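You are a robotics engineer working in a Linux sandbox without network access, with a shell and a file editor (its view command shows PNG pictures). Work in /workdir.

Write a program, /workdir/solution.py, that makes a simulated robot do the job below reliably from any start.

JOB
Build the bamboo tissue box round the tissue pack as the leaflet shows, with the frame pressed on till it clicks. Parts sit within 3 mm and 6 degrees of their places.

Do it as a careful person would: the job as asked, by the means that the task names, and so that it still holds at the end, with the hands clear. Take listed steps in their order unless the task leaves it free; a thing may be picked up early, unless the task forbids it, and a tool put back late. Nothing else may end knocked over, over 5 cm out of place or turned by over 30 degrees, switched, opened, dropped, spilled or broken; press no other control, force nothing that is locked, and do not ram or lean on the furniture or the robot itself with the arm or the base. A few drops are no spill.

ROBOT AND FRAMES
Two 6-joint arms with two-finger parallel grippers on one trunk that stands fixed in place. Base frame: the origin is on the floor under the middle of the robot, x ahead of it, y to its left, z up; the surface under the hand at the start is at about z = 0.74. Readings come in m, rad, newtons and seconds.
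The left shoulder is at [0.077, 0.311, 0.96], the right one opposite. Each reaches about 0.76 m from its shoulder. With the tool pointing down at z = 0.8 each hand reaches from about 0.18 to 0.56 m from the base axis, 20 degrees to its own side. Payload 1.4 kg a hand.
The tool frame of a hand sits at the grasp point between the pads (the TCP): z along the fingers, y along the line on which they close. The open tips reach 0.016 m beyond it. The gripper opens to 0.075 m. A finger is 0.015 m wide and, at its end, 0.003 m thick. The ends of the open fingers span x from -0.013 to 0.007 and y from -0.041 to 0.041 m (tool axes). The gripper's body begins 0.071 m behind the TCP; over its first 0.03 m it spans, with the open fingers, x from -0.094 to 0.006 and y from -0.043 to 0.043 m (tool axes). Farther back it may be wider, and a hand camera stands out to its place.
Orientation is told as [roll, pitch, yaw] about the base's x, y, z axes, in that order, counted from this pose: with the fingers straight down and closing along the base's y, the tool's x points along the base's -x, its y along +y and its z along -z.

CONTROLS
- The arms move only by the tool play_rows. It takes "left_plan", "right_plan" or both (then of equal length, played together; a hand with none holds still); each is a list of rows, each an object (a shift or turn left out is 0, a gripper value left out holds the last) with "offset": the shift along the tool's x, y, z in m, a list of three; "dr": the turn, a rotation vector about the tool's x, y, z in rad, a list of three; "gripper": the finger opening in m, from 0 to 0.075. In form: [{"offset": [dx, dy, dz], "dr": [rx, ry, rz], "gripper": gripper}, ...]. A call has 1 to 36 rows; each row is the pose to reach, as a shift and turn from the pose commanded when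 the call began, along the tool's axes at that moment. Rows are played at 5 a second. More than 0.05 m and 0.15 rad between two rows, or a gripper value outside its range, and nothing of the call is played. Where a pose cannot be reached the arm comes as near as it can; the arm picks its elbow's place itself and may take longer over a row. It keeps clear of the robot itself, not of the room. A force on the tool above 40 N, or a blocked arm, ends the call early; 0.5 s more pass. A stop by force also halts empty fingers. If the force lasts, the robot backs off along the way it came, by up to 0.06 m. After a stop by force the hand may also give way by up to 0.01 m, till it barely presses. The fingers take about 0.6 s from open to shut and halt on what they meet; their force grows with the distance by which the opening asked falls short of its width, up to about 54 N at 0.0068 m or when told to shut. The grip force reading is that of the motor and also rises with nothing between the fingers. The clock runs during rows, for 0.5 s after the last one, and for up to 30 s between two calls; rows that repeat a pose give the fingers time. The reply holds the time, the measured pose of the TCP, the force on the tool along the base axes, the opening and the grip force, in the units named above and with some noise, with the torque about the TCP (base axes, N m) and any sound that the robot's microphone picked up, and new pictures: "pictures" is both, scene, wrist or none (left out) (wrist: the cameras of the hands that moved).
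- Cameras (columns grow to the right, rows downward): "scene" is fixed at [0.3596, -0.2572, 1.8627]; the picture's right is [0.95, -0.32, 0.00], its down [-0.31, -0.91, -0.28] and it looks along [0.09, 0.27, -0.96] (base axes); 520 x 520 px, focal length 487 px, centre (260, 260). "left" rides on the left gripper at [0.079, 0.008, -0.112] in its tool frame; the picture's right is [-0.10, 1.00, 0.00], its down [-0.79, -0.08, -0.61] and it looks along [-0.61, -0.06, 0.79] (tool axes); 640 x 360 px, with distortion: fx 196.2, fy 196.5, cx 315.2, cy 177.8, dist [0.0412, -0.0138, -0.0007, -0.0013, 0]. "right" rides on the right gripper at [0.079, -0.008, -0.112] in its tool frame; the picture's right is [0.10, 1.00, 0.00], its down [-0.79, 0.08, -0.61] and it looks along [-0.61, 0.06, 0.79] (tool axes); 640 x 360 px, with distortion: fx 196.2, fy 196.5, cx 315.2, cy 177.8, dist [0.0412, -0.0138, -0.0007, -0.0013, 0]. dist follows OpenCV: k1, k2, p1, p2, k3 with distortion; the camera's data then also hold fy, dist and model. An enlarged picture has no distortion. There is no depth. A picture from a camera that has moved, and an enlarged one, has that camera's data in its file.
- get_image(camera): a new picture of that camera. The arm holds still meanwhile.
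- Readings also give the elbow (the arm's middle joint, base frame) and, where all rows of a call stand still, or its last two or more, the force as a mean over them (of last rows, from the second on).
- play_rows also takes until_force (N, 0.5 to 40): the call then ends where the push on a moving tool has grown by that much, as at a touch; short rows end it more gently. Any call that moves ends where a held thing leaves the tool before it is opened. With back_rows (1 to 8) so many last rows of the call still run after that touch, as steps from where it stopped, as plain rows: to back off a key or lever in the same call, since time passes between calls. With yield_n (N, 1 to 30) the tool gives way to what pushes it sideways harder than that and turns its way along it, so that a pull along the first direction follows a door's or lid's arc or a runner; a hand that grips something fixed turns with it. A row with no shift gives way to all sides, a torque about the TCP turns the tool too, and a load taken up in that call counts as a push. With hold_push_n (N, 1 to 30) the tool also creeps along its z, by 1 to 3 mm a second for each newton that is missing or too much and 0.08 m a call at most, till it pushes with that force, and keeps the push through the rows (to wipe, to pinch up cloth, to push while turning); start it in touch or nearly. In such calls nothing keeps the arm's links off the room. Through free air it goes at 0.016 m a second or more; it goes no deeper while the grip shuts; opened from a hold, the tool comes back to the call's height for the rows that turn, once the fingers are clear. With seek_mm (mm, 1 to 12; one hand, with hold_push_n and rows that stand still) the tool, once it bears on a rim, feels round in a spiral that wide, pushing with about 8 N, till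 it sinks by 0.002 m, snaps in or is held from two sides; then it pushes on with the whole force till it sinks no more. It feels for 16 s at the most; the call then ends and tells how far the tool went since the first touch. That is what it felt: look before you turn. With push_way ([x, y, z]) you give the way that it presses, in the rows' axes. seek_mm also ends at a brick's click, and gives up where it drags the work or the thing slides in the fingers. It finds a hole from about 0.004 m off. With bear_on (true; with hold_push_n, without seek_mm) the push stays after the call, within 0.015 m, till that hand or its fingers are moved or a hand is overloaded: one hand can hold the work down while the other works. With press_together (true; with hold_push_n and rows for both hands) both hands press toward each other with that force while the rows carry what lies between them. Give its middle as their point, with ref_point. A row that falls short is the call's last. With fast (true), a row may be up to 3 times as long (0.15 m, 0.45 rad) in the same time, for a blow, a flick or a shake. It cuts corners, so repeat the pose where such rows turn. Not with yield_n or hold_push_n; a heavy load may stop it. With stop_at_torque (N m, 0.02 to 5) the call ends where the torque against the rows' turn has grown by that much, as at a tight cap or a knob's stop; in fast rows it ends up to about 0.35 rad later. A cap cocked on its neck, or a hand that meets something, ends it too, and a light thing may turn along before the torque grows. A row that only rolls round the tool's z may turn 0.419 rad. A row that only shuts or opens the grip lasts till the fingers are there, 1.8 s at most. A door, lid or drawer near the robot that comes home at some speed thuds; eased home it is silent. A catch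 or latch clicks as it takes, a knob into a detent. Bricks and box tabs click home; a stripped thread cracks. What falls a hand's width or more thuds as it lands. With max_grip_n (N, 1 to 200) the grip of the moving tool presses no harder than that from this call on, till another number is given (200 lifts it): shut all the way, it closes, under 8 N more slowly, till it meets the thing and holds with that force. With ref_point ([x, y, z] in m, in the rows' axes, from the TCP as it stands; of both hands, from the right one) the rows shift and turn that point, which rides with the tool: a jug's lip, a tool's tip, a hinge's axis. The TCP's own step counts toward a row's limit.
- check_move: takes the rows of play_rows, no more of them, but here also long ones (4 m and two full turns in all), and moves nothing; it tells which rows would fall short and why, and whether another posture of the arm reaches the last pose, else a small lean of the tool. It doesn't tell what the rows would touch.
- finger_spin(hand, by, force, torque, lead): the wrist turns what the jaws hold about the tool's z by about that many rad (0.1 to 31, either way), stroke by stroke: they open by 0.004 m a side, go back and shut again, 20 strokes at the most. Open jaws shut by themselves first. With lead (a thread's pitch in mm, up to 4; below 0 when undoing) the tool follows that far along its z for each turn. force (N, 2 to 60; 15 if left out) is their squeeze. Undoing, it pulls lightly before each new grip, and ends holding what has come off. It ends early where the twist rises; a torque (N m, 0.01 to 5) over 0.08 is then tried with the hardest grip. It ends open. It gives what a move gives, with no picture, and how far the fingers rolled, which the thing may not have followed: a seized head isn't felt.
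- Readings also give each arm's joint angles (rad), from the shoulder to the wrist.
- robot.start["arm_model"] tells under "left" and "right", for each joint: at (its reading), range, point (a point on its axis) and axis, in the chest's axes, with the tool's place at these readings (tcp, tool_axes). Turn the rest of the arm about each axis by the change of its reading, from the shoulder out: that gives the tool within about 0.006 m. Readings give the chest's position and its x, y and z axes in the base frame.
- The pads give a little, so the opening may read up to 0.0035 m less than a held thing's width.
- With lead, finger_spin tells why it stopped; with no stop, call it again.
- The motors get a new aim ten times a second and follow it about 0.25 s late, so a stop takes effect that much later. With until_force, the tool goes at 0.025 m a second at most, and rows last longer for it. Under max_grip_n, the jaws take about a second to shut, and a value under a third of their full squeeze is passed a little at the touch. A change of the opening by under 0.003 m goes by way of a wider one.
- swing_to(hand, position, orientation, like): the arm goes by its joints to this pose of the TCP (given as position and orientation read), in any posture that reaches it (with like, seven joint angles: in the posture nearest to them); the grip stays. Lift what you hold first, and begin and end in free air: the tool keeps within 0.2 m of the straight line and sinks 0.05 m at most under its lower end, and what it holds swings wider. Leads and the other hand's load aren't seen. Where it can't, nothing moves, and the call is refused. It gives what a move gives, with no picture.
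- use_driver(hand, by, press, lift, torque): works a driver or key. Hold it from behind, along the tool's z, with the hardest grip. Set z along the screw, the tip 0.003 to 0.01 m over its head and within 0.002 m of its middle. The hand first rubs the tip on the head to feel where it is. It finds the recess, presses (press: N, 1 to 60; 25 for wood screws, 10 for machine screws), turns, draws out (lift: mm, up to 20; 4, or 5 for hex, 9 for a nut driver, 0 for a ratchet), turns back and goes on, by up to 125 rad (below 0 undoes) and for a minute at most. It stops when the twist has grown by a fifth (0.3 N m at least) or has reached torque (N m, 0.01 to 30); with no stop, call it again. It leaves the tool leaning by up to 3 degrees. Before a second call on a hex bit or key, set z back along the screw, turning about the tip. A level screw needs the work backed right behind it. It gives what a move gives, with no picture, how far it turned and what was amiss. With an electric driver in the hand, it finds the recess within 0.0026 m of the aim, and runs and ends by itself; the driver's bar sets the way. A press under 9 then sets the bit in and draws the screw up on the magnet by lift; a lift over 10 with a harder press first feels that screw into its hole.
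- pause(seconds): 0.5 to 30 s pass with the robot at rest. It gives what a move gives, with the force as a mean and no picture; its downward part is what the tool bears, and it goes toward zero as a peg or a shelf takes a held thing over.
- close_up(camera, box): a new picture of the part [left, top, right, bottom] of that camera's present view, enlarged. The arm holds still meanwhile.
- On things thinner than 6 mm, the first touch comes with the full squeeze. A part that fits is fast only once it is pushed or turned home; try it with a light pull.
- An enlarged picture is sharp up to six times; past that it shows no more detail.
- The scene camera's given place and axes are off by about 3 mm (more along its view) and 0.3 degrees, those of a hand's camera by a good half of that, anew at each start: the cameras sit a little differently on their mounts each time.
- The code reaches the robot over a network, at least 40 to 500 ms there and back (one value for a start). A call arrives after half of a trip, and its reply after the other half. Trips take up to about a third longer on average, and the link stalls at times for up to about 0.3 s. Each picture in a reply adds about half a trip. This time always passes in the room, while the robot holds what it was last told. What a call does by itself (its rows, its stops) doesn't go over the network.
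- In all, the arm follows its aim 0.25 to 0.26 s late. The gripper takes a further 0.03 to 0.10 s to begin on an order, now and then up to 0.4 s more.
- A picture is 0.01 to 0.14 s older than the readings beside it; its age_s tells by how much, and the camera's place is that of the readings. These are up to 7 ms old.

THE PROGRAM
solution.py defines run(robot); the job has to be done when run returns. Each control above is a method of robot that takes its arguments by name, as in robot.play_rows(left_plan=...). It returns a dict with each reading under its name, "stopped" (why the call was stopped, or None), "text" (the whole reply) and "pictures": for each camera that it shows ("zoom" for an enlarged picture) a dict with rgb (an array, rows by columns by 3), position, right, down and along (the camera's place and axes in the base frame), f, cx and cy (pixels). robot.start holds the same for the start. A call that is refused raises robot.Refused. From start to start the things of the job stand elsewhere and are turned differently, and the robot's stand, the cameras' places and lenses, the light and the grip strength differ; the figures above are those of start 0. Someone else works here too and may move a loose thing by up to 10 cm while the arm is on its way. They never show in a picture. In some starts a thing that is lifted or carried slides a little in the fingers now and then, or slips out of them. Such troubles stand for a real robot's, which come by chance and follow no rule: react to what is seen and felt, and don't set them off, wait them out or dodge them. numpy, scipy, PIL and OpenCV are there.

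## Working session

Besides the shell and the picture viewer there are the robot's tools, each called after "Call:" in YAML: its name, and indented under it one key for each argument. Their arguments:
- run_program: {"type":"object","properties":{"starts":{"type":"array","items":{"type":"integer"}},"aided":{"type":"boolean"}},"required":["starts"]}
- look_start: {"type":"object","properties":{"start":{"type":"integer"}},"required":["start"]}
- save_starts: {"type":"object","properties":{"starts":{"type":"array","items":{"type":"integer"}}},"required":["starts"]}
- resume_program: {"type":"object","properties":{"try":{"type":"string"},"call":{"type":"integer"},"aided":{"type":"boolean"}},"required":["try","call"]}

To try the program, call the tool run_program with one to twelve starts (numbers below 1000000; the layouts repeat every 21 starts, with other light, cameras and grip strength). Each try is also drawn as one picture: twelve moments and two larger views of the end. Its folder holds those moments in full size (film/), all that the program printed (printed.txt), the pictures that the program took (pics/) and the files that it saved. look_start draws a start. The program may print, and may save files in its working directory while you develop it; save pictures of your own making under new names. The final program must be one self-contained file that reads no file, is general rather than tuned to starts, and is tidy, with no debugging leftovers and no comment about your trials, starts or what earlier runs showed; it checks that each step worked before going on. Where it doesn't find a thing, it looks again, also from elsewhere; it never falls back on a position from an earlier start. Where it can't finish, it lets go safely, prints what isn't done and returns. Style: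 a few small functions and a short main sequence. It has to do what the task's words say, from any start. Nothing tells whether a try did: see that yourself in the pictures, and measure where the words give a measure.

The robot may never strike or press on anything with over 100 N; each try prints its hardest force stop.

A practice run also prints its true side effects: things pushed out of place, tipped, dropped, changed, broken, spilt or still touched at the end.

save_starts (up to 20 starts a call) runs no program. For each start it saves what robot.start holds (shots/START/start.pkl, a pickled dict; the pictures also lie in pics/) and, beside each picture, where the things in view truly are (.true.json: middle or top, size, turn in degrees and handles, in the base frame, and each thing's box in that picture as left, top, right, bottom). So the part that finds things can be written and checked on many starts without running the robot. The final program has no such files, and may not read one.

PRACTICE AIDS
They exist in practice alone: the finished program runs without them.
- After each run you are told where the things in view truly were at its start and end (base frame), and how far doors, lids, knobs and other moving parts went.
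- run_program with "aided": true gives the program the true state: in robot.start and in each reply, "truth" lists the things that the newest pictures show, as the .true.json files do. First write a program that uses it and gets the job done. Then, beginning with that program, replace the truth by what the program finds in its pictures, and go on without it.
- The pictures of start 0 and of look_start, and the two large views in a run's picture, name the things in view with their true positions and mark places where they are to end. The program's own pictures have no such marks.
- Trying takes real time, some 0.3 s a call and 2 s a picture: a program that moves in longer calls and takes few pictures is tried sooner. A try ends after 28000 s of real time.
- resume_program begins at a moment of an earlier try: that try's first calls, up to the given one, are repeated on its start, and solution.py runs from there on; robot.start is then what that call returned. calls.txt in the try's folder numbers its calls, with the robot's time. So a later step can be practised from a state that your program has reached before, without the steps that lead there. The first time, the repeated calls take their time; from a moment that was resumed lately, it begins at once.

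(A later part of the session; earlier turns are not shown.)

```bash
cd /workdir; cat src/e_arm.py
```

```text
# ---------------------------------------------------------------- an arm that learns where its hand truly is

CRUISE = TABLE + 0.128
PLATFORM = np.array([0.17, 0.48, 0.865])
WIDE_OPEN = 0.075
ERROR_SPREAD = np.r_[[0.025] * 3, [0.05] * 3, [0.012] * 3, 0.006, 0.015, 0.002, [0.002] * 3, [0.008] * 3]
MODEL_NOISE = np.diag([0.0013] * 3 + [0.006] * 3) ** 2
OUTERMOST = np.vstack([HOUSING, blades(WIDE_OPEN)])
OUTERMOST = OUTERMOST[ConvexHull(OUTERMOST).vertices]
STICKING = np.array([0.0007] * 3 + [0.002] * 3)
IN_HAND = np.array([0.0006, 0.0003, 0.0004, 0.006, 0.012, 0.006])
SLID, PUSHED = np.array([0.004, 0.0003, 0.004, 0.006, 0.06, 0.006]), np.array([0.012, 0.012, 0, 0, 0, 0.15])
PARKS = {"back": (0.01, 0.58, 0.97), "aside": (0.19, 0.67, 0.95), "laden": (0.29, 0.47, 0.93)}


def read_pose(reply, hand):
    return pose(reply[hand + "_position"], Rotation.from_euler("xyz", reply[hand + "_orientation"]).as_matrix() @ DOWN)


def tool_at(position, yaw=0.0, tilt=0.0, lean=0.0):
    """A tool pose from fingers-down: tilted about the closing line, leant across it, then turned."""
    return pose(position, rot(Z * yaw) @ rot(X * lean) @ rot(-Y * tilt) @ DOWN)


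class Arm:
    """Poses given to an arm are true ones; it converts them with a model of its errors fitted to its pictures."""

    def __init__(self, robot, bench, hand):
        self.robot, self.bench, self.hand = robot, bench, hand
        self.reading = self.command = read_pose(robot.start, hand)
        self.lens = robot.start["pictures"][hand]
        self.mount = inv(self.reading) @ camera_pose(self.lens)
        self.gap, self.force, self.heard = WIDE_OPEN, np.zeros(3), ""
        self.load, self.grasp, self.grip, self.first_grip = None, None, None, None
        self.lag, self.adrift, self.parked, self.view = np.zeros(6), True, None, None
        self.shots, self.residue, self.covariance = [], np.zeros(6), np.diag(ERROR_SPREAD ** 2)
        self.set_errors(np.zeros(len(ERROR_SPREAD)))

    # the model: offsets of the joints, a shift that the joints share, a lean of the shoulder, an offset of the tool

    def set_errors(self, errors):
        shoulder = pose(SHOULDER[self.hand])
        self.errors = errors
        self.root = shoulder @ pose(matrix=rot(errors[9:12])) @ inv(shoulder)
        self.end = nudged(np.eye(4), errors[12:])

    def model(self, q):
        """The tool's pose at these readings, and how it changes with the errors."""
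        shares = joint_shares(self.hand, q)
        tool, points, axes = chain(self.hand, q + self.errors[:6] + shares @ self.errors[6:9])
        tool = self.root @ tool @ self.end
        joints = twists(tool, apply(self.root, points), axes @ self.root[:3, :3].T)
        own_axes = np.kron(np.eye(2), tool[:3, :3].T)
        return tool, np.vstack([joints, shares.T @ joints, twists(tool, SHOULDER[self.hand], np.eye(3)), own_axes]).T

    def learn(self, reading, tool, noise):
        q = inverse(self.hand, reading)[0]
        self.shots.append((q, tool, inv(MODEL_NOISE + noise)))
        for _ in range(2):
            information, pull = np.diag(ERROR_SPREAD ** -2.0), -self.errors / ERROR_SPREAD ** 2
            for angles, seen, weight in self.shots:
                expected, rates = self.model(angles)
                information = information + rates.T @ weight @ rates
                pull = pull + rates.T @ weight @ gap_between(seen, expected)
            self.covariance = inv(information)
            self.set_errors(self.errors + self.covariance @ pull)
        self.residue = gap_between(tool, self.model(q)[0])

    def true(self, reading):
        return nudged(self.model(inverse(self.hand, reading)[0])[0], self.residue)

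    @property
    def tool(self):
        return self.true(self.reading)

    def joints(self, tool, rounds=0):
        """The readings for a tool pose, refined in rounds, and the room left: in rad at the joints' ends, in dm of reach."""
        bare, shift = inv(self.root) @ nudged(tool, -self.residue) @ inv(self.end), self.errors[6:9]
        out = tool[:3, 3] - SHOULDER[self.hand]
        gain = shift[:2] @ out[:2] / norm(out[:2])
        q, spare = inverse(self.hand, shifted(bare, -shift), abs(gain))
        q = q - self.errors[:6]
        for _ in range(rounds):
            q = inverse(self.hand, bare, abs(gain) - gain)[0] - self.errors[:6] - joint_shares(self.hand, q) @ shift
        return q, min((q - Q_LOW).min(), (Q_HIGH - q).min(), 10 * (spare - 0.001))

    def room(self, tool):
        """The room left at a pose; none if the hand would meet the platform or the arm's own foot."""
        q, room = self.joints(tool)
        if room < -0.02 or tool[0, 3] > 0.38:
            return room
        points = apply(forward(self.hand, q), OUTERMOST)
        foot = norm(points[:, :2] - SHOULDER[self.hand][:2], axis=1) < 0.09
        return -1.0 if foot.any() or (np.abs(points) < PLATFORM).all(axis=1).any() else room

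    # free space

    def fits(self, tool, gap, relief):
        """Whether the hand and the forearm keep clear of the things at this pose."""
        if not (relief.clears(apply(tool, blades(gap))) and relief.clears(apply(tool, HOUSING), wide=True)):
            return False
        elbow, wrist, hand = chain(self.hand, inverse(self.hand, tool)[0])[1][2:5]
        spine = np.vstack([np.linspace(wrist, hand, 4), np.linspace(wrist, (wrist + elbow) / 2, 6)])
        return relief.clears((spine[:, None] + LINK).reshape(-1, 3), wide=True)

    def within_reach(self, tool, room=0.03):
        """This pose, drawn toward the shoulder or away from it as far as needed."""
        inward = (SHOULDER[self.hand] - tool[:3, 3]) * (1, 1, 0)
        inward *= math.copysign(1 / norm(inward), norm(inward) - 0.38)
        return next((t for t in (shifted(tool, inward * d) for d in np.arange(0, 0.2, 0.005)) if self.room(t) > room), None)

    def way_up(self, tool, cargo):
        """Poses that raise the hand, and these points riding with it, above everything on the table."""
        rise = CRUISE - apply(tool, np.vstack([OUTERMOST, cargo]))[:, 2].min()
        poses = [tool]
        for _ in range(math.ceil(rise / 0.015)):
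            poses.append(self.within_reach(shifted(poses[-1], Z * 0.015), 0.0))
            if poses[-1] is None:
                return None
        return poses

    def cargo(self):
        return apply(self.grip, np.vstack(self.load.shape.corners)) if self.load else np.zeros((0, 3))

    # moving

    def note(self, reply):
        self.reading, self.gap = read_pose(reply, self.hand), reply[self.hand + "_finger_gap"]
        self.force = np.array(reply.get(self.hand + "_mean force", reply[self.hand + "_force"]))
        self.heard += " ".join(line for line in reply["text"].splitlines() if line.startswith("heard"))
        if self.load:
            self.load.pose = self.tool @ self.grip
        return reply

    def closed_on(self, grasp):
        return max(0.001, grasp.width - 0.006) < self.gap < grasp.width + 0.004

    def check_hold(self):
        if self.load and not self.closed_on(self.grasp):
            body, self.load = self.load, None
            self.bench.drop(body)
            self.set_gap(self.grasp.gap)
            raise Trouble(f"the {body.kind} slipped out")

    def play(self, readings, gap=None, **options):
        """Plays poses as they are read; tells why it stopped, if it did."""
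        self.parked = None
        for first in range(0, len(readings), 36):
            way = [self.command] + readings[first:first + 36]
            steps = [inv(self.command) @ reading for reading in way[1:]]
            rows = [{"offset": step[:3, 3].tolist(), "dr": rotvec(step).tolist()} for step in steps]
            if gap is not None:
                rows[0]["gripper"] = float(gap)
            reply = self.note(self.robot.play_rows(**{self.hand + "_plan": rows}, **options))
            self.command = way[-1]
            if "is now the measured one" in reply["text"]:
                self.command, self.adrift = self.reading, True
            elif reply["stopped"] or "out of reach" in reply["text"]:
                passed = [t for pair in zip(way, way[1:]) for t in between(*pair, 0.0005, 0.005)]
                self.command, self.adrift = min(passed, key=lambda t: norm(gap_between(t, self.reading) / STICKING)), True
            self.check_hold()
            if reply["stopped"]:
                return reply["stopped"]
        return None

    def follow(self, poses, pace=0.04, rest=0, gap=None, **options):
        readings = [self.command]
        for tool in poses:
            q, room = self.joints(tool, 4)
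            if room < -0.1:
                raise Trouble("the way is out of reach")
            readings += between(readings[-1], forward(self.hand, np.clip(q, Q_LOW, Q_HIGH)), pace, 0.14)
        return self.play(readings[1:] + readings[-1:] * rest, gap, **options)

    def line(self, goal, pace=0.02, **options):
        return self.follow(between(self.true(self.command), goal, pace), **options)

    def note_lag(self):
        """Notes, in free air, how far the hand hangs off its command, leaving out what is mere sticking."""
        lag = gap_between(self.true(self.command), self.tool)
        self.lag = lag - np.clip(lag, -STICKING, STICKING)

    def steer(self, goal, pace=0.004, **options):
        return self.line(nudged(goal, self.lag), pace, **options)

    def feel(self, goal, force):
        """Steers on till something holds the hand; a stop from which it gets on again was mere friction."""
        for _ in range(4):
            start = self.reading
            if not self.steer(goal, until_force=force):
                return True
            if norm(self.reading[:3, 3] - start[:3, 3]) < 0.002:
                break
        return False

    def set_gap(self, gap, **options):
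        self.play([self.command], gap, **options)

    def settle(self, reading):
        """Commands a pose outright, in free air, so that the command is known again."""
        angles = Rotation.from_matrix(reading[:3, :3] @ DOWN).as_euler("xyz")
        self.note(self.robot.swing_to(hand=self.hand, position=reading[:3, 3].tolist(), orientation=angles.tolist()))
        self.command, self.adrift = reading, False

    def travel(self, goal, gap=None):
        """Goes up, across above everything, and down to the goal."""
        cargo = self.cargo()
        up, down = self.way_up(self.true(self.command), cargo), self.way_up(goal, cargo)
        if not (up and down):
            raise Trouble("no way up")
        start, end = self.joints(up[-1], 4)[0], self.joints(down[-1], 4)[0]
        count = math.ceil((np.abs(end - start).max() + np.abs(end - start).sum()) / 0.24)
        across = [nudged(self.model(q)[0], self.residue) for q in np.linspace(start, end, count + 1)[1:-1]]
        across = [(self.way_up(tool, cargo) or [tool])[-1] for tool in across]
        rise, onward = up[2::2] + up[-1:], across + down[-1:] + down[-3:0:-2] + [goal, goal]
        if gap is None or len(up) == 1:
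            stopped = self.follow(rise + onward, gap=gap)
        else:
            stopped = self.follow(rise) or self.follow(onward, gap=gap)
        if stopped:
            raise Trouble(stopped)
        if self.adrift:
            self.settle(self.command)
        self.note_lag()

    def park(self, place="back"):
        position = np.array(PARKS["laden" if self.load else place]) * (1, SIDE[self.hand], 1)
        out = position - SHOULDER[self.hand]
        if self.parked != place:
            self.travel(tool_at(position, math.atan2(out[1], out[0])))
            self.parked = place

    # looking

    def overview(self):
        return self.picture(apply(self.tool @ self.mount, [Z]), 640)

    def picture(self, points, least=160):
        """An enlarged view of these points, taken at rest."""
        self.note(self.robot.pause(seconds=0.5))
        self.check_hold()
        local = apply(inv(self.tool @ self.mount), points)
        pixels = self.lens["f"] * local[:, :2] / np.maximum(local[:, 2:], 0.02) + (self.lens["cx"], self.lens["cy"])
        box = box_round(np.vstack([pixels - 20, pixels + 20]), np.array([640, 360]), least, 16 / 9)
        picture = self.robot.close_up(camera=self.hand, box=box)["pictures"]["zoom"]
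        self.given = inv(self.reading) @ camera_pose(picture)  # DEBUG
        return View(picture, self.tool @ self.mount)

    def find_fingers(self):
        """Finds where the camera sits on the hand, from the fingertips in its picture."""
        view = self.picture(apply(self.tool, [(0, -0.045, 0.01), (0, 0.045, 0.01)]), 150)
        hand = gripper(self.tool, WIDE_OPEN)
        fit = Fit(view, hand, [Freedom(hand, self.tool, (0.0025, 0.0025, 0.0025, 0, 0, 0))])
        print("fingers", self.hand, round(fit.support(*hand), 2), fit.amount * 2.5, mm(gap_between(self.given, self.mount)))  # DEBUG
        if fit.support(*hand) < 0.6:
            return False
        offset = inv(self.tool) @ fit.motions()[0] @ self.tool
        self.mount = inv(offset) @ self.mount
        self.shots = [(q, seen @ offset, weight) for q, seen, weight in self.shots]
        return True

    def fit(self, view, things, doubt, loose):
        """Fits the things and the part in hand; the first freedom stands for the error in the hand's own pose."""
        tool, held = self.tool, [self.load] if self.load else []
        freedoms = [Freedom(things, pose(tool[:3, 3]), doubt)]
        freedoms += [Freedom(self.bench.group(body), body.pose, loose.get(body, slack(body))) for body in things]
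        freedoms += [Freedom(held, tool, loose.get(body, IN_HAND)) for body in held]
        return Fit(view, things + held + gripper(tool, self.gap), freedoms)

    def look(self, *focus, loose=(), least=320):
        """Fits the things in view to a picture of the focus; tells whether each of the focus was found."""
        view = self.picture(np.vstack([body.points() for body in focus]), least)
        tool, rates, loose = self.tool, self.model(inverse(self.hand, self.reading)[0])[1], dict(loose)
        in_view = [body.base or body for body in self.bench.bodies if body in focus or view.inside(view.project(body.points()), -30).any()]
        things = [body for body in self.bench.without(self.load) if (body.base or body) in in_view]
        things.sort(key=lambda body: body.base is not None)
        doubt = np.linalg.cholesky(rates @ self.covariance @ rates.T + MODEL_NOISE)
        if self.load:
            self.load.pose = tool @ self.first_grip
        fit = self.fit(view, things, doubt, loose)
        for body in [body for body in focus if not body.base and not body.fallen and body not in loose]:
            group = self.bench.group(body)
            for spread, enough in ((SLID, 1.0), (3 * SLID, 0.55)) if body is self.load else ((PUSHED, 0.8),):
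                if fit.support(*group) > enough:
                    break
                wider = {**loose, body: spread}
                other = self.fit(view, things, doubt, wider)
                print("   wide", body.kind, round(fit.support(*group), 2), round(other.support(*group), 2), round(other.score - fit.score, 1), mm(gap_between(inv(tool) @ other.pose_of(body), inv(tool) @ body.pose)))  # DEBUG
                risen = body is self.load and other.pose_of(body)[2, 3] > fit.pose_of(body)[2, 3]
                if other.support(*group) > fit.support(*group) + (0.3 if risen else 0.1) and other.score > fit.score + 3:
                    print("SHIFTED", body.kind)  # DEBUG
                    fit, loose = other, wider
        record(self, fit, focus)  # DEBUG
        needed = [0.3 if body is self.load else 0.62 if loose.get(body) is PUSHED else 0.45 for body in focus]
        if any(fit.support(*self.bench.group(body)) < share for body, share in zip(focus, needed)):
            return False
        back = inv(fit.motions()[0])
        found = [body for body in things if body in focus or not body.base and fit.support(*self.bench.group(body)) > 0.45]
        for body, at in [(body, back @ fit.pose_of(body)) for body in found]:
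            self.bench.shift(body, at)
            if body.fallen and body in focus:
                self.bench.rest(body, body.points().mean(axis=0) - view.camera[:3, 3])
        if things:
            self.learn(self.reading, back @ tool, doubt @ inv(fit.information)[:6, :6] @ doubt.T)
        if self.load:
            self.grip = inv(tool) @ fit.pose_of(self.load)
            self.first_grip = self.grip if self.load in loose else self.first_grip
            self.load.pose = self.tool @ self.grip
        self.view, view.camera = view, self.tool @ self.mount
        return True

    def calibrate(self):
        """Looks at the nearest things in several postures."""
        shoulder, fingers = SHOULDER[self.hand], False
        things = self.bench.all("stand", "rack", "board", "frame") or self.bench.bodies
        things = sorted(things, key=lambda body: norm(body.pose[:3, 3] - shoulder))[:2]
        postures = ((0, 0, 0), (1.4, 0, 0), (1.2, 0.2, -0.4), (0, 0.4, 0), (-1.4, 0, 0), (0.3, 0, 0), (-0.6, 0.2, 0))
        for (roll, tilt, lean), thing in zip(postures, itertools.cycle(things)):
            way = thing.pose[:3, 3] - shoulder
            tool = tool_at((0, 0, 0), math.atan2(way[1], way[0]) + roll * SIDE[self.hand], tilt, lean * SIDE[self.hand])
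            camera = tool @ self.mount
            aim = camera[:3, 3] + camera[:3, 2] * (camera[2, 3] + 0.17) / -camera[2, 2]
            tool = shifted(tool, thing.pose[:3, 3] - aim)
            tool = self.within_reach(shifted(tool, X * max(0.0, 0.22 - tool[0, 3])), 0.15)
            if tool is None:
                continue
            self.travel(tool, gap=WIDE_OPEN)
            fingers = fingers or self.find_fingers()
            self.look(thing, least=480)
            if fingers and len(self.shots) >= 5:
                return
        if len(self.shots) < 3:
            raise Trouble(f"the {self.hand} hand's camera does not find the kit")
```

```bash
cd /workdir; cat src/f_plan.py src/g_steps.py
```

```text
# ---------------------------------------------------------------- planning grasps and moves

Grasp = namedtuple("Grasp", "tool width gap cost")
Move = namedtuple("Move", "arm grasp place cost")
Pull = namedtuple("Pull", "arm tool stroke")

# For each hold: quarter turns, offset across the part, width there, opening, height of the tips, slides along it, cost.
HOLDS = {
    "board": [((0,), 0, 72, 75, 16, (0, 10, 20), 0)],
    "pack": [((0,), 0, 58, 71, 22, (0, 17, 34), 0)],
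    "post": [((0, 1), 0, 20, 34, 48, (0,), 0)],
    "plate": [((0,), 0, 56, 66, 1.5, (0, 15, 30), 0), ((0, 2), 21, 14, 30, 1.5, (0,), 0.2)],
    "short": [((0,), 0, 4, 16, 61, (0, 12, 24), 0)],
    "long": [((0,), 0, 4, 16, 61, (0, 18, 36), 0)],
    "frame": [((0, 2), 49.5, 21, 36, 1.5, (0, 16, 32), 0), ((1, 3), 64.5, 21, 36, 1.5, (0, 18), 0.2)],
    "lid": [((0, 2), 30, 32, 48, 7.5, (0,), 0), ((1, 3), 45, 32, 50, 7.5, (0,), 0.5)],
    "rack": [((0, 2), 72.9, 14.2, 16.5, 13.5, (0, 24, 48), 0)],
    "stand": [((0,), 0, 50, 66, 6, (0, 55, 100), 0)],
}
TILTS = (0, 0.2, 0.4, 0.55, 0.7, 0.8, 0.95, -0.2, -0.4)
HOOKS = ((0, 0), (0.3, 0), (0.55, 0), (0.75, 0), (0.6, 1.57), (0.6, -1.57), (0.8, 1.57), (0.8, -1.57), (0.92, 1.57),
         (0.92, -1.57), (1.02, 1.4), (1.02, -1.4), (1.1, 1.3), (1.1, -1.3))
HOLDERS = {"post": "stand", "short": "rack", "long": "rack"}
WORK_AREA = np.array([(0.19, -0.58), (0.9, 0.58)])
HANDIEST = np.array([0.3, 0.0])
EASY = 0.7


def on_tips(point, tool, tips=blades(0.0)):
    """The tool, turned as it is, with the lowest edge of its shut fingers, or of other tips, at this point."""
    tips = tips @ tool[:3, :3].T
    lowest = tips[tips[:, 2] < tips[:, 2].min() + 0.0005]
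    return pose(point - np.r_[lowest[:, :2].mean(axis=0), lowest[:, 2].min()], tool[:3, :3])


@functools.cache
def grasps(kind):
    """The ways to hold a part, in its own frame."""
    out = []
    for quarters, offset, width, gap, height, slides, cost in HOLDS[kind]:
        for quarter, slide, flip, tilt in itertools.product(quarters, {s * d for d in slides for s in (-1, 1)}, (0, 1), TILTS):
            tool = tool_at((0, 0, 0), flip * math.pi, tilt)
            tool = shifted(pose((0, 0, on_tips(np.zeros(3), tool)[2, 3]), tool[:3, :3]), np.array([slide, offset, height]) / 1000)
            tool = shifted(tool, -tool[:3, 2] * (1, 1, 0) * (0.002 if kind == "post" else 0.009))
            out.append(Grasp(flat(0, 0, 0, quarter * math.pi / 2) @ tool, width / 1000, gap / 1000, cost + tilt ** 2 + abs(slide) / 80))
    return out


@functools.cache
def lying_grasps():
    """The ways to hold a post that lies on its side; those that slant toward its peg can stand it up."""
    lying, turns = pose(Z * 0.01, rot(Y * math.pi / 2)), itertools.product((0, math.pi), (0.8, 0.7, 0.55, 0.3, 0, -0.4, -0.5))
    tools = [on_tips(np.array([0.042, 0, 0.003]), tool_at((0, 0, 0), yaw, tilt)) for yaw, tilt in turns]
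    return [Grasp(inv(turned(lying, quarter)) @ tool, 0.02, 0.036, 0.5) for quarter in range(4) for tool in tools]


def free_spot(kind, at, relief):
    points = apply(at, hull_points(kind))
    points[:, 2] = TABLE + 0.006
    return relief.clears(points, wide=True) and ((points[:, :2] > WORK_AREA[0]) & (points[:, :2] < WORK_AREA[1])).all()


def accessible(arm, kind, at, grasp, relief):
    """Whether the arm can bring the part down to this pose from above, or take it up from there."""
    tool, cargo = at @ grasp.tool, apply(inv(grasp.tool), hull_points(kind))
    if not arm.fits(tool, grasp.gap, relief):
        return False
    way = arm.way_up(tool, cargo)
    if way is None:
        return False
    for lower, upper in zip(way, way[1:]):
        drawn_in = np.abs(upper - tool)[:2, 3].max() > 1e-6
        if drawn_in and not all(relief.clears(apply(t, cargo), wide=True) and arm.fits(t, grasp.gap, relief) for t in (lower, upper)):
            return False
    return True


def catches(body, way):
    """Points behind those top edges of a part by which it can be drawn this way, each with its distance from the edge."""
    edges = body.shape.edges
    edges = edges[(np.abs(edges[:, [5, 8]]).max(axis=1) < 0.01) & (edges[:, 11] > 0.5) & (edges[:, 2] > 0.005)][::2]
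    points, normals = apply(body.pose, edges[:, :3]), edges[:, 6:9] @ body.pose[:3, :3].T
    askew = np.abs(np.cross(points - body.pose[:3, 3], way)[:, 2]) / 0.03 + 8 * (1 + normals @ way)
    return [(points[k] + normals[k] * back - Z * depth, back) for k in np.argsort(askew)[:(askew < 1.3).sum()]
            for back, depth in ((0.008, 0.006), (0.014, 0.006), (0.019, 0.005))]


def distance(point, *hands):
    """How far a point lies from the shoulder of this hand, or else from the nearer one."""
    return min(norm(point[:2] - SHOULDER[hand][:2]) for hand in hands or SHOULDER)


def tightness(room):
    return 2.5 * max(0.0, 0.25 - room) if room > 0.035 else math.inf


class Planner:
    """Chooses arms, grasps and places from what the bench holds."""

    def __init__(self, bench, arms):
        self.bench, self.arms, self.site = bench, arms, flat(*HANDIEST, TABLE, math.pi / 4)

    def choose_site(self):
        """Finds the handiest place for the box that the stand and the rack leave free."""
        relief = Relief(self.bench.all(*HOLDERS.values()))
        relief.wide = grown(relief.wide, 0.02)
        shifts = sorted(itertools.product(np.arange(0, 0.13, 0.01), np.arange(-0.14, 0.15, 0.01)), key=norm)
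        sites = (flat(*(HANDIEST + shift), TABLE, math.pi / 4) for shift in shifts)
        self.site = next((at for at in sites if free_spot("board", at, relief)), self.site)

    def on_site(self, body):
        relief = Relief([body])
        relief.wide = grown(relief.wide, 0.012)
        return not free_spot("board", self.site, relief)

    def relief(self, body):
        return Relief(self.bench.without(*self.bench.group(body), *(arm.load for arm in self.arms)))

    def ranked(self, kind, at):
        """Each arm's grasps that are within its reach at this pose, the easiest first."""
        options = lying_grasps() if kind == "post" and not upright(at) else grasps(kind)
        moves = [Move(arm, grasp, at, grasp.cost + tightness(arm.room(at @ grasp.tool))) for arm in self.arms for grasp in options]
        return sorted((move for move in moves if move.cost < math.inf), key=lambda move: move.cost)

    def takes(self, kind, at, relief):
        return (move for move in self.ranked(kind, at) if accessible(move.arm, kind, at, move.grasp, relief))

    def holds(self, body):
        """The grasp in which a part is held, or else those in which it can be taken."""
        held = [Move(arm, arm.grasp, None, 0.0) for arm in self.arms if arm.load is body]
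        return held or list(self.takes(body.kind, body.pose, self.relief(body)))

    def carry(self, body, places, takes):
        """The easiest way to bring a part to one of these places in one grasp, or None."""
        relief = self.relief(body)
        moves = [take._replace(place=at, cost=take.cost + tightness(take.arm.room(at @ take.grasp.tool))) for take in takes for at in places]
        moves = sorted((move for move in moves if move.cost < math.inf), key=lambda move: move.cost)
        return next((move for move in moves if accessible(move.arm, body.kind, move.place, move.grasp, relief)), None)

    def spots(self, body):
        """Free places in a part's holder, or on the table if it has none."""
        if body.kind not in HOLDERS:
            return self.table_spots(body)
        holder, others = self.bench.all(HOLDERS[body.kind])[0], self.bench.without(body)
        homes = [part.pose for part in as_packed(holder.kind, holder.pose)[1:]]
        homes = [at for at in homes if all(norm(at[:3, 3] - other.pose[:3, 3]) > 0.015 for other in others)]
        return [turned(at, quarter) for at in homes for quarter in range(0, 4, 1 if body.kind == "post" else 2)]

    def table_spots(self, body):
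        """Free places on the table for a part, or for a post on its side, those that are handy for an arm first."""
        relief = Relief(self.bench.without(body))
        attitude = inv(levelled(body.pose)) @ landed("post", body.pose, Z, []) if body.kind == "post" else np.eye(4)
        relief.wide = grown(relief.wide, 0.016)
        grid = itertools.product(np.arange(0.26, 0.56, 0.04), np.arange(-0.48, 0.5, 0.04), np.arange(12) * math.pi / 6)
        spots = [flat(x, y, TABLE, yaw) @ attitude for x, y, yaw in grid if norm(self.site[:2, 3] - (x, y)) > 0.21]
        spots = [at for at in spots if free_spot(body.kind, at, relief)]
        return sorted(spots, key=lambda at: abs(distance(at[:3, 3]) - 0.38) + 0.3 * norm(at[:3, 3] - body.pose[:3, 3]))

    def stage(self, body, places, limit, takes):
        """A move to a free spot from which the part can go on to one of these places at less than the given cost."""
        relief = self.relief(body)
        finals = [move for at in places for move in self.ranked(body.kind, at)
                  if move.cost < limit and accessible(move.arm, body.kind, at, move.grasp, relief)]
        for spot in self.spots(body)[:400] if takes and finals else ():
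            onward = (m for m in finals if m.cost + tightness(m.arm.room(spot @ m.grasp.tool)) < limit)
            move = self.carry(body, [spot], takes[:12])
            if move and any(accessible(m.arm, body.kind, spot, m.grasp, relief) for m in onward):
                return move
        return None

    def stand_up(self, post):
        """A move that brings a lying post into its stand, else one that lays it where it can be stood up; or None."""
        takes, holes, relief = self.holds(post), self.spots(post), self.relief(post)
        turns = filter(None, (self.carry(post, [spot], takes) for spot in self.table_spots(post)[:400]))
        turns = (move for move in turns if self.carry(post, holes, [t for t in self.takes("post", move.place, relief) if t.cost < EASY]))
        return self.carry(post, holes, takes) or next(turns, None)

    def slides(self, body):
        """Shifts over the table, toward the robot or sideways, that meet nothing."""
        relief = self.relief(body)
        for way in (rot(Z * k * math.pi / 12) @ X for k in range(5, 20)):
            shifts = (way * length for length in np.arange(0.015, 0.25, 0.015))
            yield from itertools.takewhile(lambda shift: free_spot(body.kind, shifted(body.pose, shift), relief), shifts)

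    def nearer(self, body):
        """Shifts of a part, or of its holder, that bring it within reach, short ones to easy grasps first."""
        group = self.bench.group(body.base or body)
        options = [(shift, self.ranked(body.kind, shifted(body.pose, shift))[:8]) for shift in self.slides(group[0])]
        for shift, moves in sorted((pair for pair in options if pair[1]), key=lambda pair: pair[1][0].cost + 5 * norm(pair[0])):
            relief = Relief(self.bench.without(*group) + [Body(b.kind, shifted(b.pose, shift)) for b in group if b is not body])
            if any(accessible(move.arm, body.kind, move.place, move.grasp, relief) for move in moves):
                yield shift

    def hook(self, body, stroke, laden):
        """A way to catch an edge of a part and draw it along, with shut fingers or what a laden arm holds; or None."""
        own, others, points = Relief([body]), self.relief(body), catches(body, stroke / norm(stroke))
        tips = apply(laden.grip, laden.load.shape.edges[:, :3]) if laden else blades(0.0)
        arms = [arm for arm in ([laden] if laden else self.arms) if distance(body.pose[:3, 3], arm.hand) < distance(body.pose[:3, 3]) + 0.08]
        for (pitch, roll), arm, (point, back) in itertools.product(HOOKS, arms, points):
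            out = body.pose[:3, 3] - SHOULDER[arm.hand]
            tool = on_tips(point, tool_at((0, 0, 0), math.atan2(out[1], out[0]), pitch) @ flat(0, 0, 0, roll), tips)
            whole = stroke * (1 + back / norm(stroke))
            path = [shifted(tool, whole * share) for share in np.linspace(0, 1, 6)]
            if (all(arm.room(t) > 0.03 for t in path) and own.clears(apply(tool, tips)) and arm.way_up(tool, tips)
                    and all(arm.fits(t, 0.0, others) and others.clears(apply(t, tips)) for t in path)):
                return Pull(arm, tool, whole)
        return None

    def pull(self, body, laden=None):
        """The first stroke toward where a part can be grasped, else any stroke that brings it nearer, or None."""
        middle = body.pose[:3, 3]
        short = [shift for shift in self.slides(body) if norm(shift) < 0.07 and distance(middle + shift) < distance(middle) - 0.005]
        short.sort(key=lambda shift: distance(middle + shift))
        shifts = itertools.chain(itertools.islice(self.nearer(body), 20), short)
        return next(filter(None, (self.hook(body, shift * min(1.0, 0.08 / norm(shift)), laden) for shift in shifts)), None)

    def remote(self, body):
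        """Whether a part lies so far off that bare fingers would hardly catch it."""
        if distance(body.pose[:3, 3]) < 0.68 or self.holds(body):
            return False
        pull = self.pull(body)
        return pull is None or -pull.tool[2, 2] < math.cos(0.85)

    def tow(self, holder, shifts):
        """A move that slides a stand or a rack by the first of these shifts that an arm can manage, or None."""
        takes, relief = list(self.takes(holder.kind, holder.pose, Relief(self.bench.without(holder)))), self.relief(holder)
        for shift in shifts if takes else ():
            way = between(holder.pose, shifted(holder.pose, shift), 0.02)
            move = self.carry(holder, way[-1:], takes)
            if move and all(move.arm.fits(at @ move.grasp.tool, move.grasp.gap, relief) for at in way):
                return move
        return None


# ---------------------------------------------------------------- handling one part

SQUEEZE = {"pack": 20}
SETTLED = (0.002, 0.002, 0.002, 0.02, 0.02, 0.04)

# For each seat, in mm, four heights over its bottom: its rim, where a try pushes to, where the part has entered, and where
# it may be let go; then the play along and across the part. With FREE play, nothing but the aim sets the part.
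Seat = namedtuple("Seat", "rim probe entered home along across")
FREE = 9
SEATS = {kind: Seat(*np.array(sizes) / 1000) for kind, sizes in {
    "pack": (6, -1, 3, 3, FREE, 1.5), "post": (10, 3, 6, 5, 1.1, 1.1), "plate": (0, -2, 5, 5, FREE, FREE),
    "short": (75, 69.5, 72.5, 8, 2, 0.6), "long": (75, 69.5, 72.5, 8, 2, 0.6), "frame": (8, 3, 7, 7, 1.5, 1.5),
    "lid": (6, 0, 3, 3, 2, 2), "rack": (14, 5, 11.5, 8, 2, 0.7)}.items()}


def seat_in(base, kind):
    return SEATS["rack" if base.kind == "rack" else kind]


def unguided(kind):
    return np.array([SEATS[kind].along, SEATS[kind].across]) == FREE / 1000


def above(arm, tool, height):
    raised = arm.within_reach(shifted(tool, Z * height), 0.01)
    if raised is None:
        raise Trouble("no room above")
    return raised


def must_see(arm, *bodies, **options):
    if not arm.look(*bodies, **options):
        raise Trouble(f"the {bodies[0].kind} is not where it was")


def check_grooves(arm, post):
    found = find_grooves(arm.view, post, arm.bench.without(post) + gripper(arm.tool, arm.gap))[1]
    axis = 0 if upright(post.pose) else 2
    if found[:3, axis] @ post.pose[:3, axis] < 0.5:
        post.pose = found
        raise Trouble("the post faces another way")


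def hover(arm, body, hold, gap):
    """Brings the hand over a pose on a part, looking at it from high up and again from near."""
    for least in (400, 320):
        way, others = arm.way_up(body.pose @ hold, arm.cargo()), Relief(arm.bench.without(arm.load, *arm.bench.group(body)))
        if way is None or arm.room(way[0]) < 0 or not arm.fits(way[0], gap, others):
            raise Trouble(f"the {body.kind} has been moved")
        if least == 400:
            arm.travel(way[-1], gap=None if arm.load else gap)
            must_see(arm, body.base or body, least=least)
        else:
            arm.follow(way[:1:-1] or way[-1:], pace=0.02, rest=1)
            arm.note_lag()
            must_see(arm, body, least=least)
    if body.kind == "post":
        check_grooves(arm, body)


def descend(arm, body, hold):
    """Lowers the fingers round a part; if one of them lands on it, they try again a little to either side."""
    for aside in (0, 0.001, -0.001, 0.002, -0.002):
        goal = body.pose @ hold @ pose(Y * aside)
        arm.steer(above(arm, goal, 0.011 if aside else 0.024))
        arm.feel(goal, 12)
        miss = gap_between(arm.tool, goal)
        print("   at", mm(miss), body.kind, aside)  # DEBUG
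        if miss[2] < 0.0032:
            return
        arm.steer(above(arm, goal, miss[2] + 0.006))
        if miss[2] > 0.009:
            break
    raise Trouble(f"the fingers met something above the {body.kind}")


def grip(arm, body, grasp):
    hover(arm, body, grasp.tool, grasp.gap)
    descend(arm, body, grasp.tool)
    arm.set_gap(0.0, max_grip_n=SQUEEZE.get(body.kind, 200))
    if not arm.closed_on(grasp):
        arm.set_gap(grasp.gap)
        raise Trouble(f"the fingers did not close on the {body.kind}")
    arm.grasp = grasp


def pick(body, move):
    arm, lift = move.arm, 0.008 + (seat_in(body.base, body.kind).rim if body.base else 0.014 * body.fallen)
    grip(arm, body, move.grasp)
    miss = gap_between(inv(arm.tool) @ body.pose @ move.grasp.tool, np.eye(4)) * (1, 0, 1, 0, 1, 0)
    arm.grip = arm.first_grip = nudged(np.eye(4), miss) @ inv(move.grasp.tool)
    arm.load, body.base, body.fallen = body, None, False
    arm.line(shifted(arm.true(arm.command), Z * lift), pace=0.005)
    arm.look(body)


def release(arm):
    arm.load = None
    arm.set_gap(arm.grasp.gap)
    arm.line(above(arm, arm.tool, 0.03), pace=0.01)


def set_down(arm, place):
    body = arm.load
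    arm.travel(above(arm, place @ inv(arm.grip), 0.015))
    arm.look(body)
    arm.feel(shifted(place, -Z * 0.002) @ inv(arm.grip), 8)
    if body.points()[:, 2].min() > TABLE + 0.005 + 0.006 * (body.kind == "lid"):
        raise Trouble(f"something lies under the {body.kind}")
    release(arm)
    body.pose, body.fallen = landed(body.kind, body.pose, Z, []), body.kind in HOLDERS
    if not body.fallen:
        must_see(arm, body, loose={body: PUSHED / 4})


class Search:
    """Guesses at how far a seat lies off the aim (along, across, turned), weighed by the tries that missed it."""

    def __init__(self, kind, seat):
        half = np.vstack(SHAPES[kind].corners).max(axis=0)
        self.play = np.vstack([(np.array([1, 0, s * half[1]]) / seat.along, np.array([0, 1, s * half[0]]) / seat.across) for s in (-1, 1)])
        self.guesses = np.random.default_rng(0).standard_t(3, (800, 3)) * (0.0005, 0.0005, 0.005)
        self.weights, self.aim, self.strays = np.ones(800), np.zeros(3), [np.zeros(3)]

    def fits(self, offset):
        return np.abs((self.guesses - offset) @ self.play.T).max(axis=1) < 1

    def missed(self, tried):
        """Aims anew at the likeliest guess, allowing for how the hand has strayed from its aims."""
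        self.weights *= np.where(self.fits(tried), 0.15, 0.99)
        self.strays.append(tried - self.aim)
        self.aim = max(self.guesses, key=lambda guess: self.weights @ self.fits(guess) - norm(guess[:2]) * 1000) - np.mean(self.strays, axis=0)


def lower_in(arm, base, place):
    """Tries about a seat till the part in hand sinks into it."""
    body, levels = arm.load, seat_in(base, arm.load.kind)
    search, trim, foot = Search(body.kind, levels), np.zeros(3), np.vstack(body.shape.corners) * (1, 1, 0)

    def goal(height, offset=(0, 0, 0)):
        return base.pose @ place @ flat(offset[0], offset[1], height, offset[2]) @ inv(arm.grip)

    def miss():
        return gap_between(inv(base.pose @ place) @ body.pose, np.eye(4))[[0, 1, 5]]

    def sinks(height, enough, offset, **options):
        arm.steer(goal(height, offset), **options)
        print("   down", round(height * 1000), "top", round(apply(inv(base.pose @ place) @ body.pose, foot)[:, 2].max() * 1000, 1), "off", mm(np.r_[offset[:2], 0, 0, 0, offset[2]])[[0, 1, 5]], mm(gap_between(inv(base.pose @ place) @ body.pose, np.eye(4))), arm.force)  # DEBUG
        return apply(inv(base.pose @ place) @ body.pose, foot)[:, 2].max() < enough

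    arm.travel(above(arm, goal(levels.rim), 0.025))
    must_see(arm, base, body)
    for attempt in range(12):
        arm.steer(goal(levels.rim + 0.005))
        arm.note_lag()
        if attempt % 3 == 0:
            must_see(arm, base, body)
        offset = search.aim + trim
        arm.steer(goal(levels.rim + 0.002, offset))
        tried = miss()
        print("   tried", mm(np.r_[tried[:2], 0, 0, 0, tried[2]])[[0, 1, 5]], "grip", mm(gap_between(arm.grip, inv(arm.grasp.tool))))  # DEBUG
        if sinks(levels.probe, levels.entered, offset) and sinks(-0.002, levels.home, offset, until_force=15):
            off = miss()[:2] * unguided(body.kind)
            if norm(off) < 0.001 + 0.0001 * attempt:
                return
            trim[:2] -= 0.7 * off
        else:
            search.missed(tried)
        arm.steer(goal(levels.rim + 0.005, offset))
        if arm.adrift:
            arm.settle(arm.command)
    raise Trouble(f"the {body.kind} does not go in")


def in_place(body, at):
    miss, leeway = gap_between(body.pose, at), 0.002 if unguided(body.kind).any() else 0.003
    return norm(miss[:2]) < leeway and abs(miss[2]) < min(SEATS[body.kind].home, 0.005) and norm(miss[3:]) < 0.06


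def sits_well(arm, body, place):
    """Looks at a part that has been let go, if need be from farther up too."""
    base = body.base
    for rise in (0, 0.03):
        if rise:
            arm.line(above(arm, arm.tool, rise), pace=0.01)
        body.pose = base.pose @ place
        seen = arm.look(base, body, loose={body: SETTLED})
        print("SEATED", body.kind, seen, mm(gap_between(inv(base.pose) @ body.pose, place)))  # DEBUG
        if seen and in_place(body, base.pose @ place):
            body.pose = base.pose @ place
            return True
    return False


def seat(arm, at, base):
    body, place = arm.load, inv(base.pose) @ at
    lower_in(arm, base, place)
    release(arm)
    body.base = base
    if not sits_well(arm, body, place) and body.kind != "frame":
        body.pose, body.base, body.fallen = levelled(body.pose, max(body.pose[2, 3], TABLE + place[2, 3])), None, True
        raise Trouble(f"the {body.kind} does not sit in its place")


def drag(body, pull):
    arm, hold = pull.arm, inv(body.pose) @ pull.tool
    hover(arm, body, hold, 0.0)
    descend(arm, body, hold)
    start = shifted(body.pose @ hold, -Z * 0.005)
    arm.steer(start)
    arm.feel(shifted(start, pull.stroke), 20)
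    arm.line(above(arm, arm.tool, 0.03), pace=0.01)
    body.pose = shifted(body.pose, pull.stroke * (1 - 0.012 / norm(pull.stroke)))
    must_see(arm, body, loose={body: PUSHED}, least=480)


def tow(holder, move):
    arm, shift = move.arm, move.place[:3, 3] - holder.pose[:3, 3]
    grip(arm, holder, move.grasp)
    start = arm.tool
    arm.feel(shifted(holder.pose @ move.grasp.tool, shift), 18)
    arm.bench.shift(holder, shifted(holder.pose, gap_between(arm.tool, start)[:3] * (1, 1, 0)))
    release(arm)
    must_see(arm, holder, loose={holder: PUSHED / 4}, least=400)


def let_go(arm):
    """Lowers what the hand holds till it rests on something, and opens."""
    body = arm.load
    arm.feel(shifted(arm.tool, Z * (TABLE - body.points()[:, 2].min())), 8)
    release(arm)
    arm.bench.drop(body)


def press(arm, body, hold):
    """Presses on a part with shut fingertips; the soft arm turns the depth of the command into force."""
    hover(arm, body, hold, 0.0)
    arm.steer(shifted(body.pose @ hold, Z * 0.004))
    arm.steer(shifted(body.pose @ hold, -Z * 0.015), pace=0.002, rest=2)
    arm.line(above(arm, body.pose @ hold, 0.02))
```

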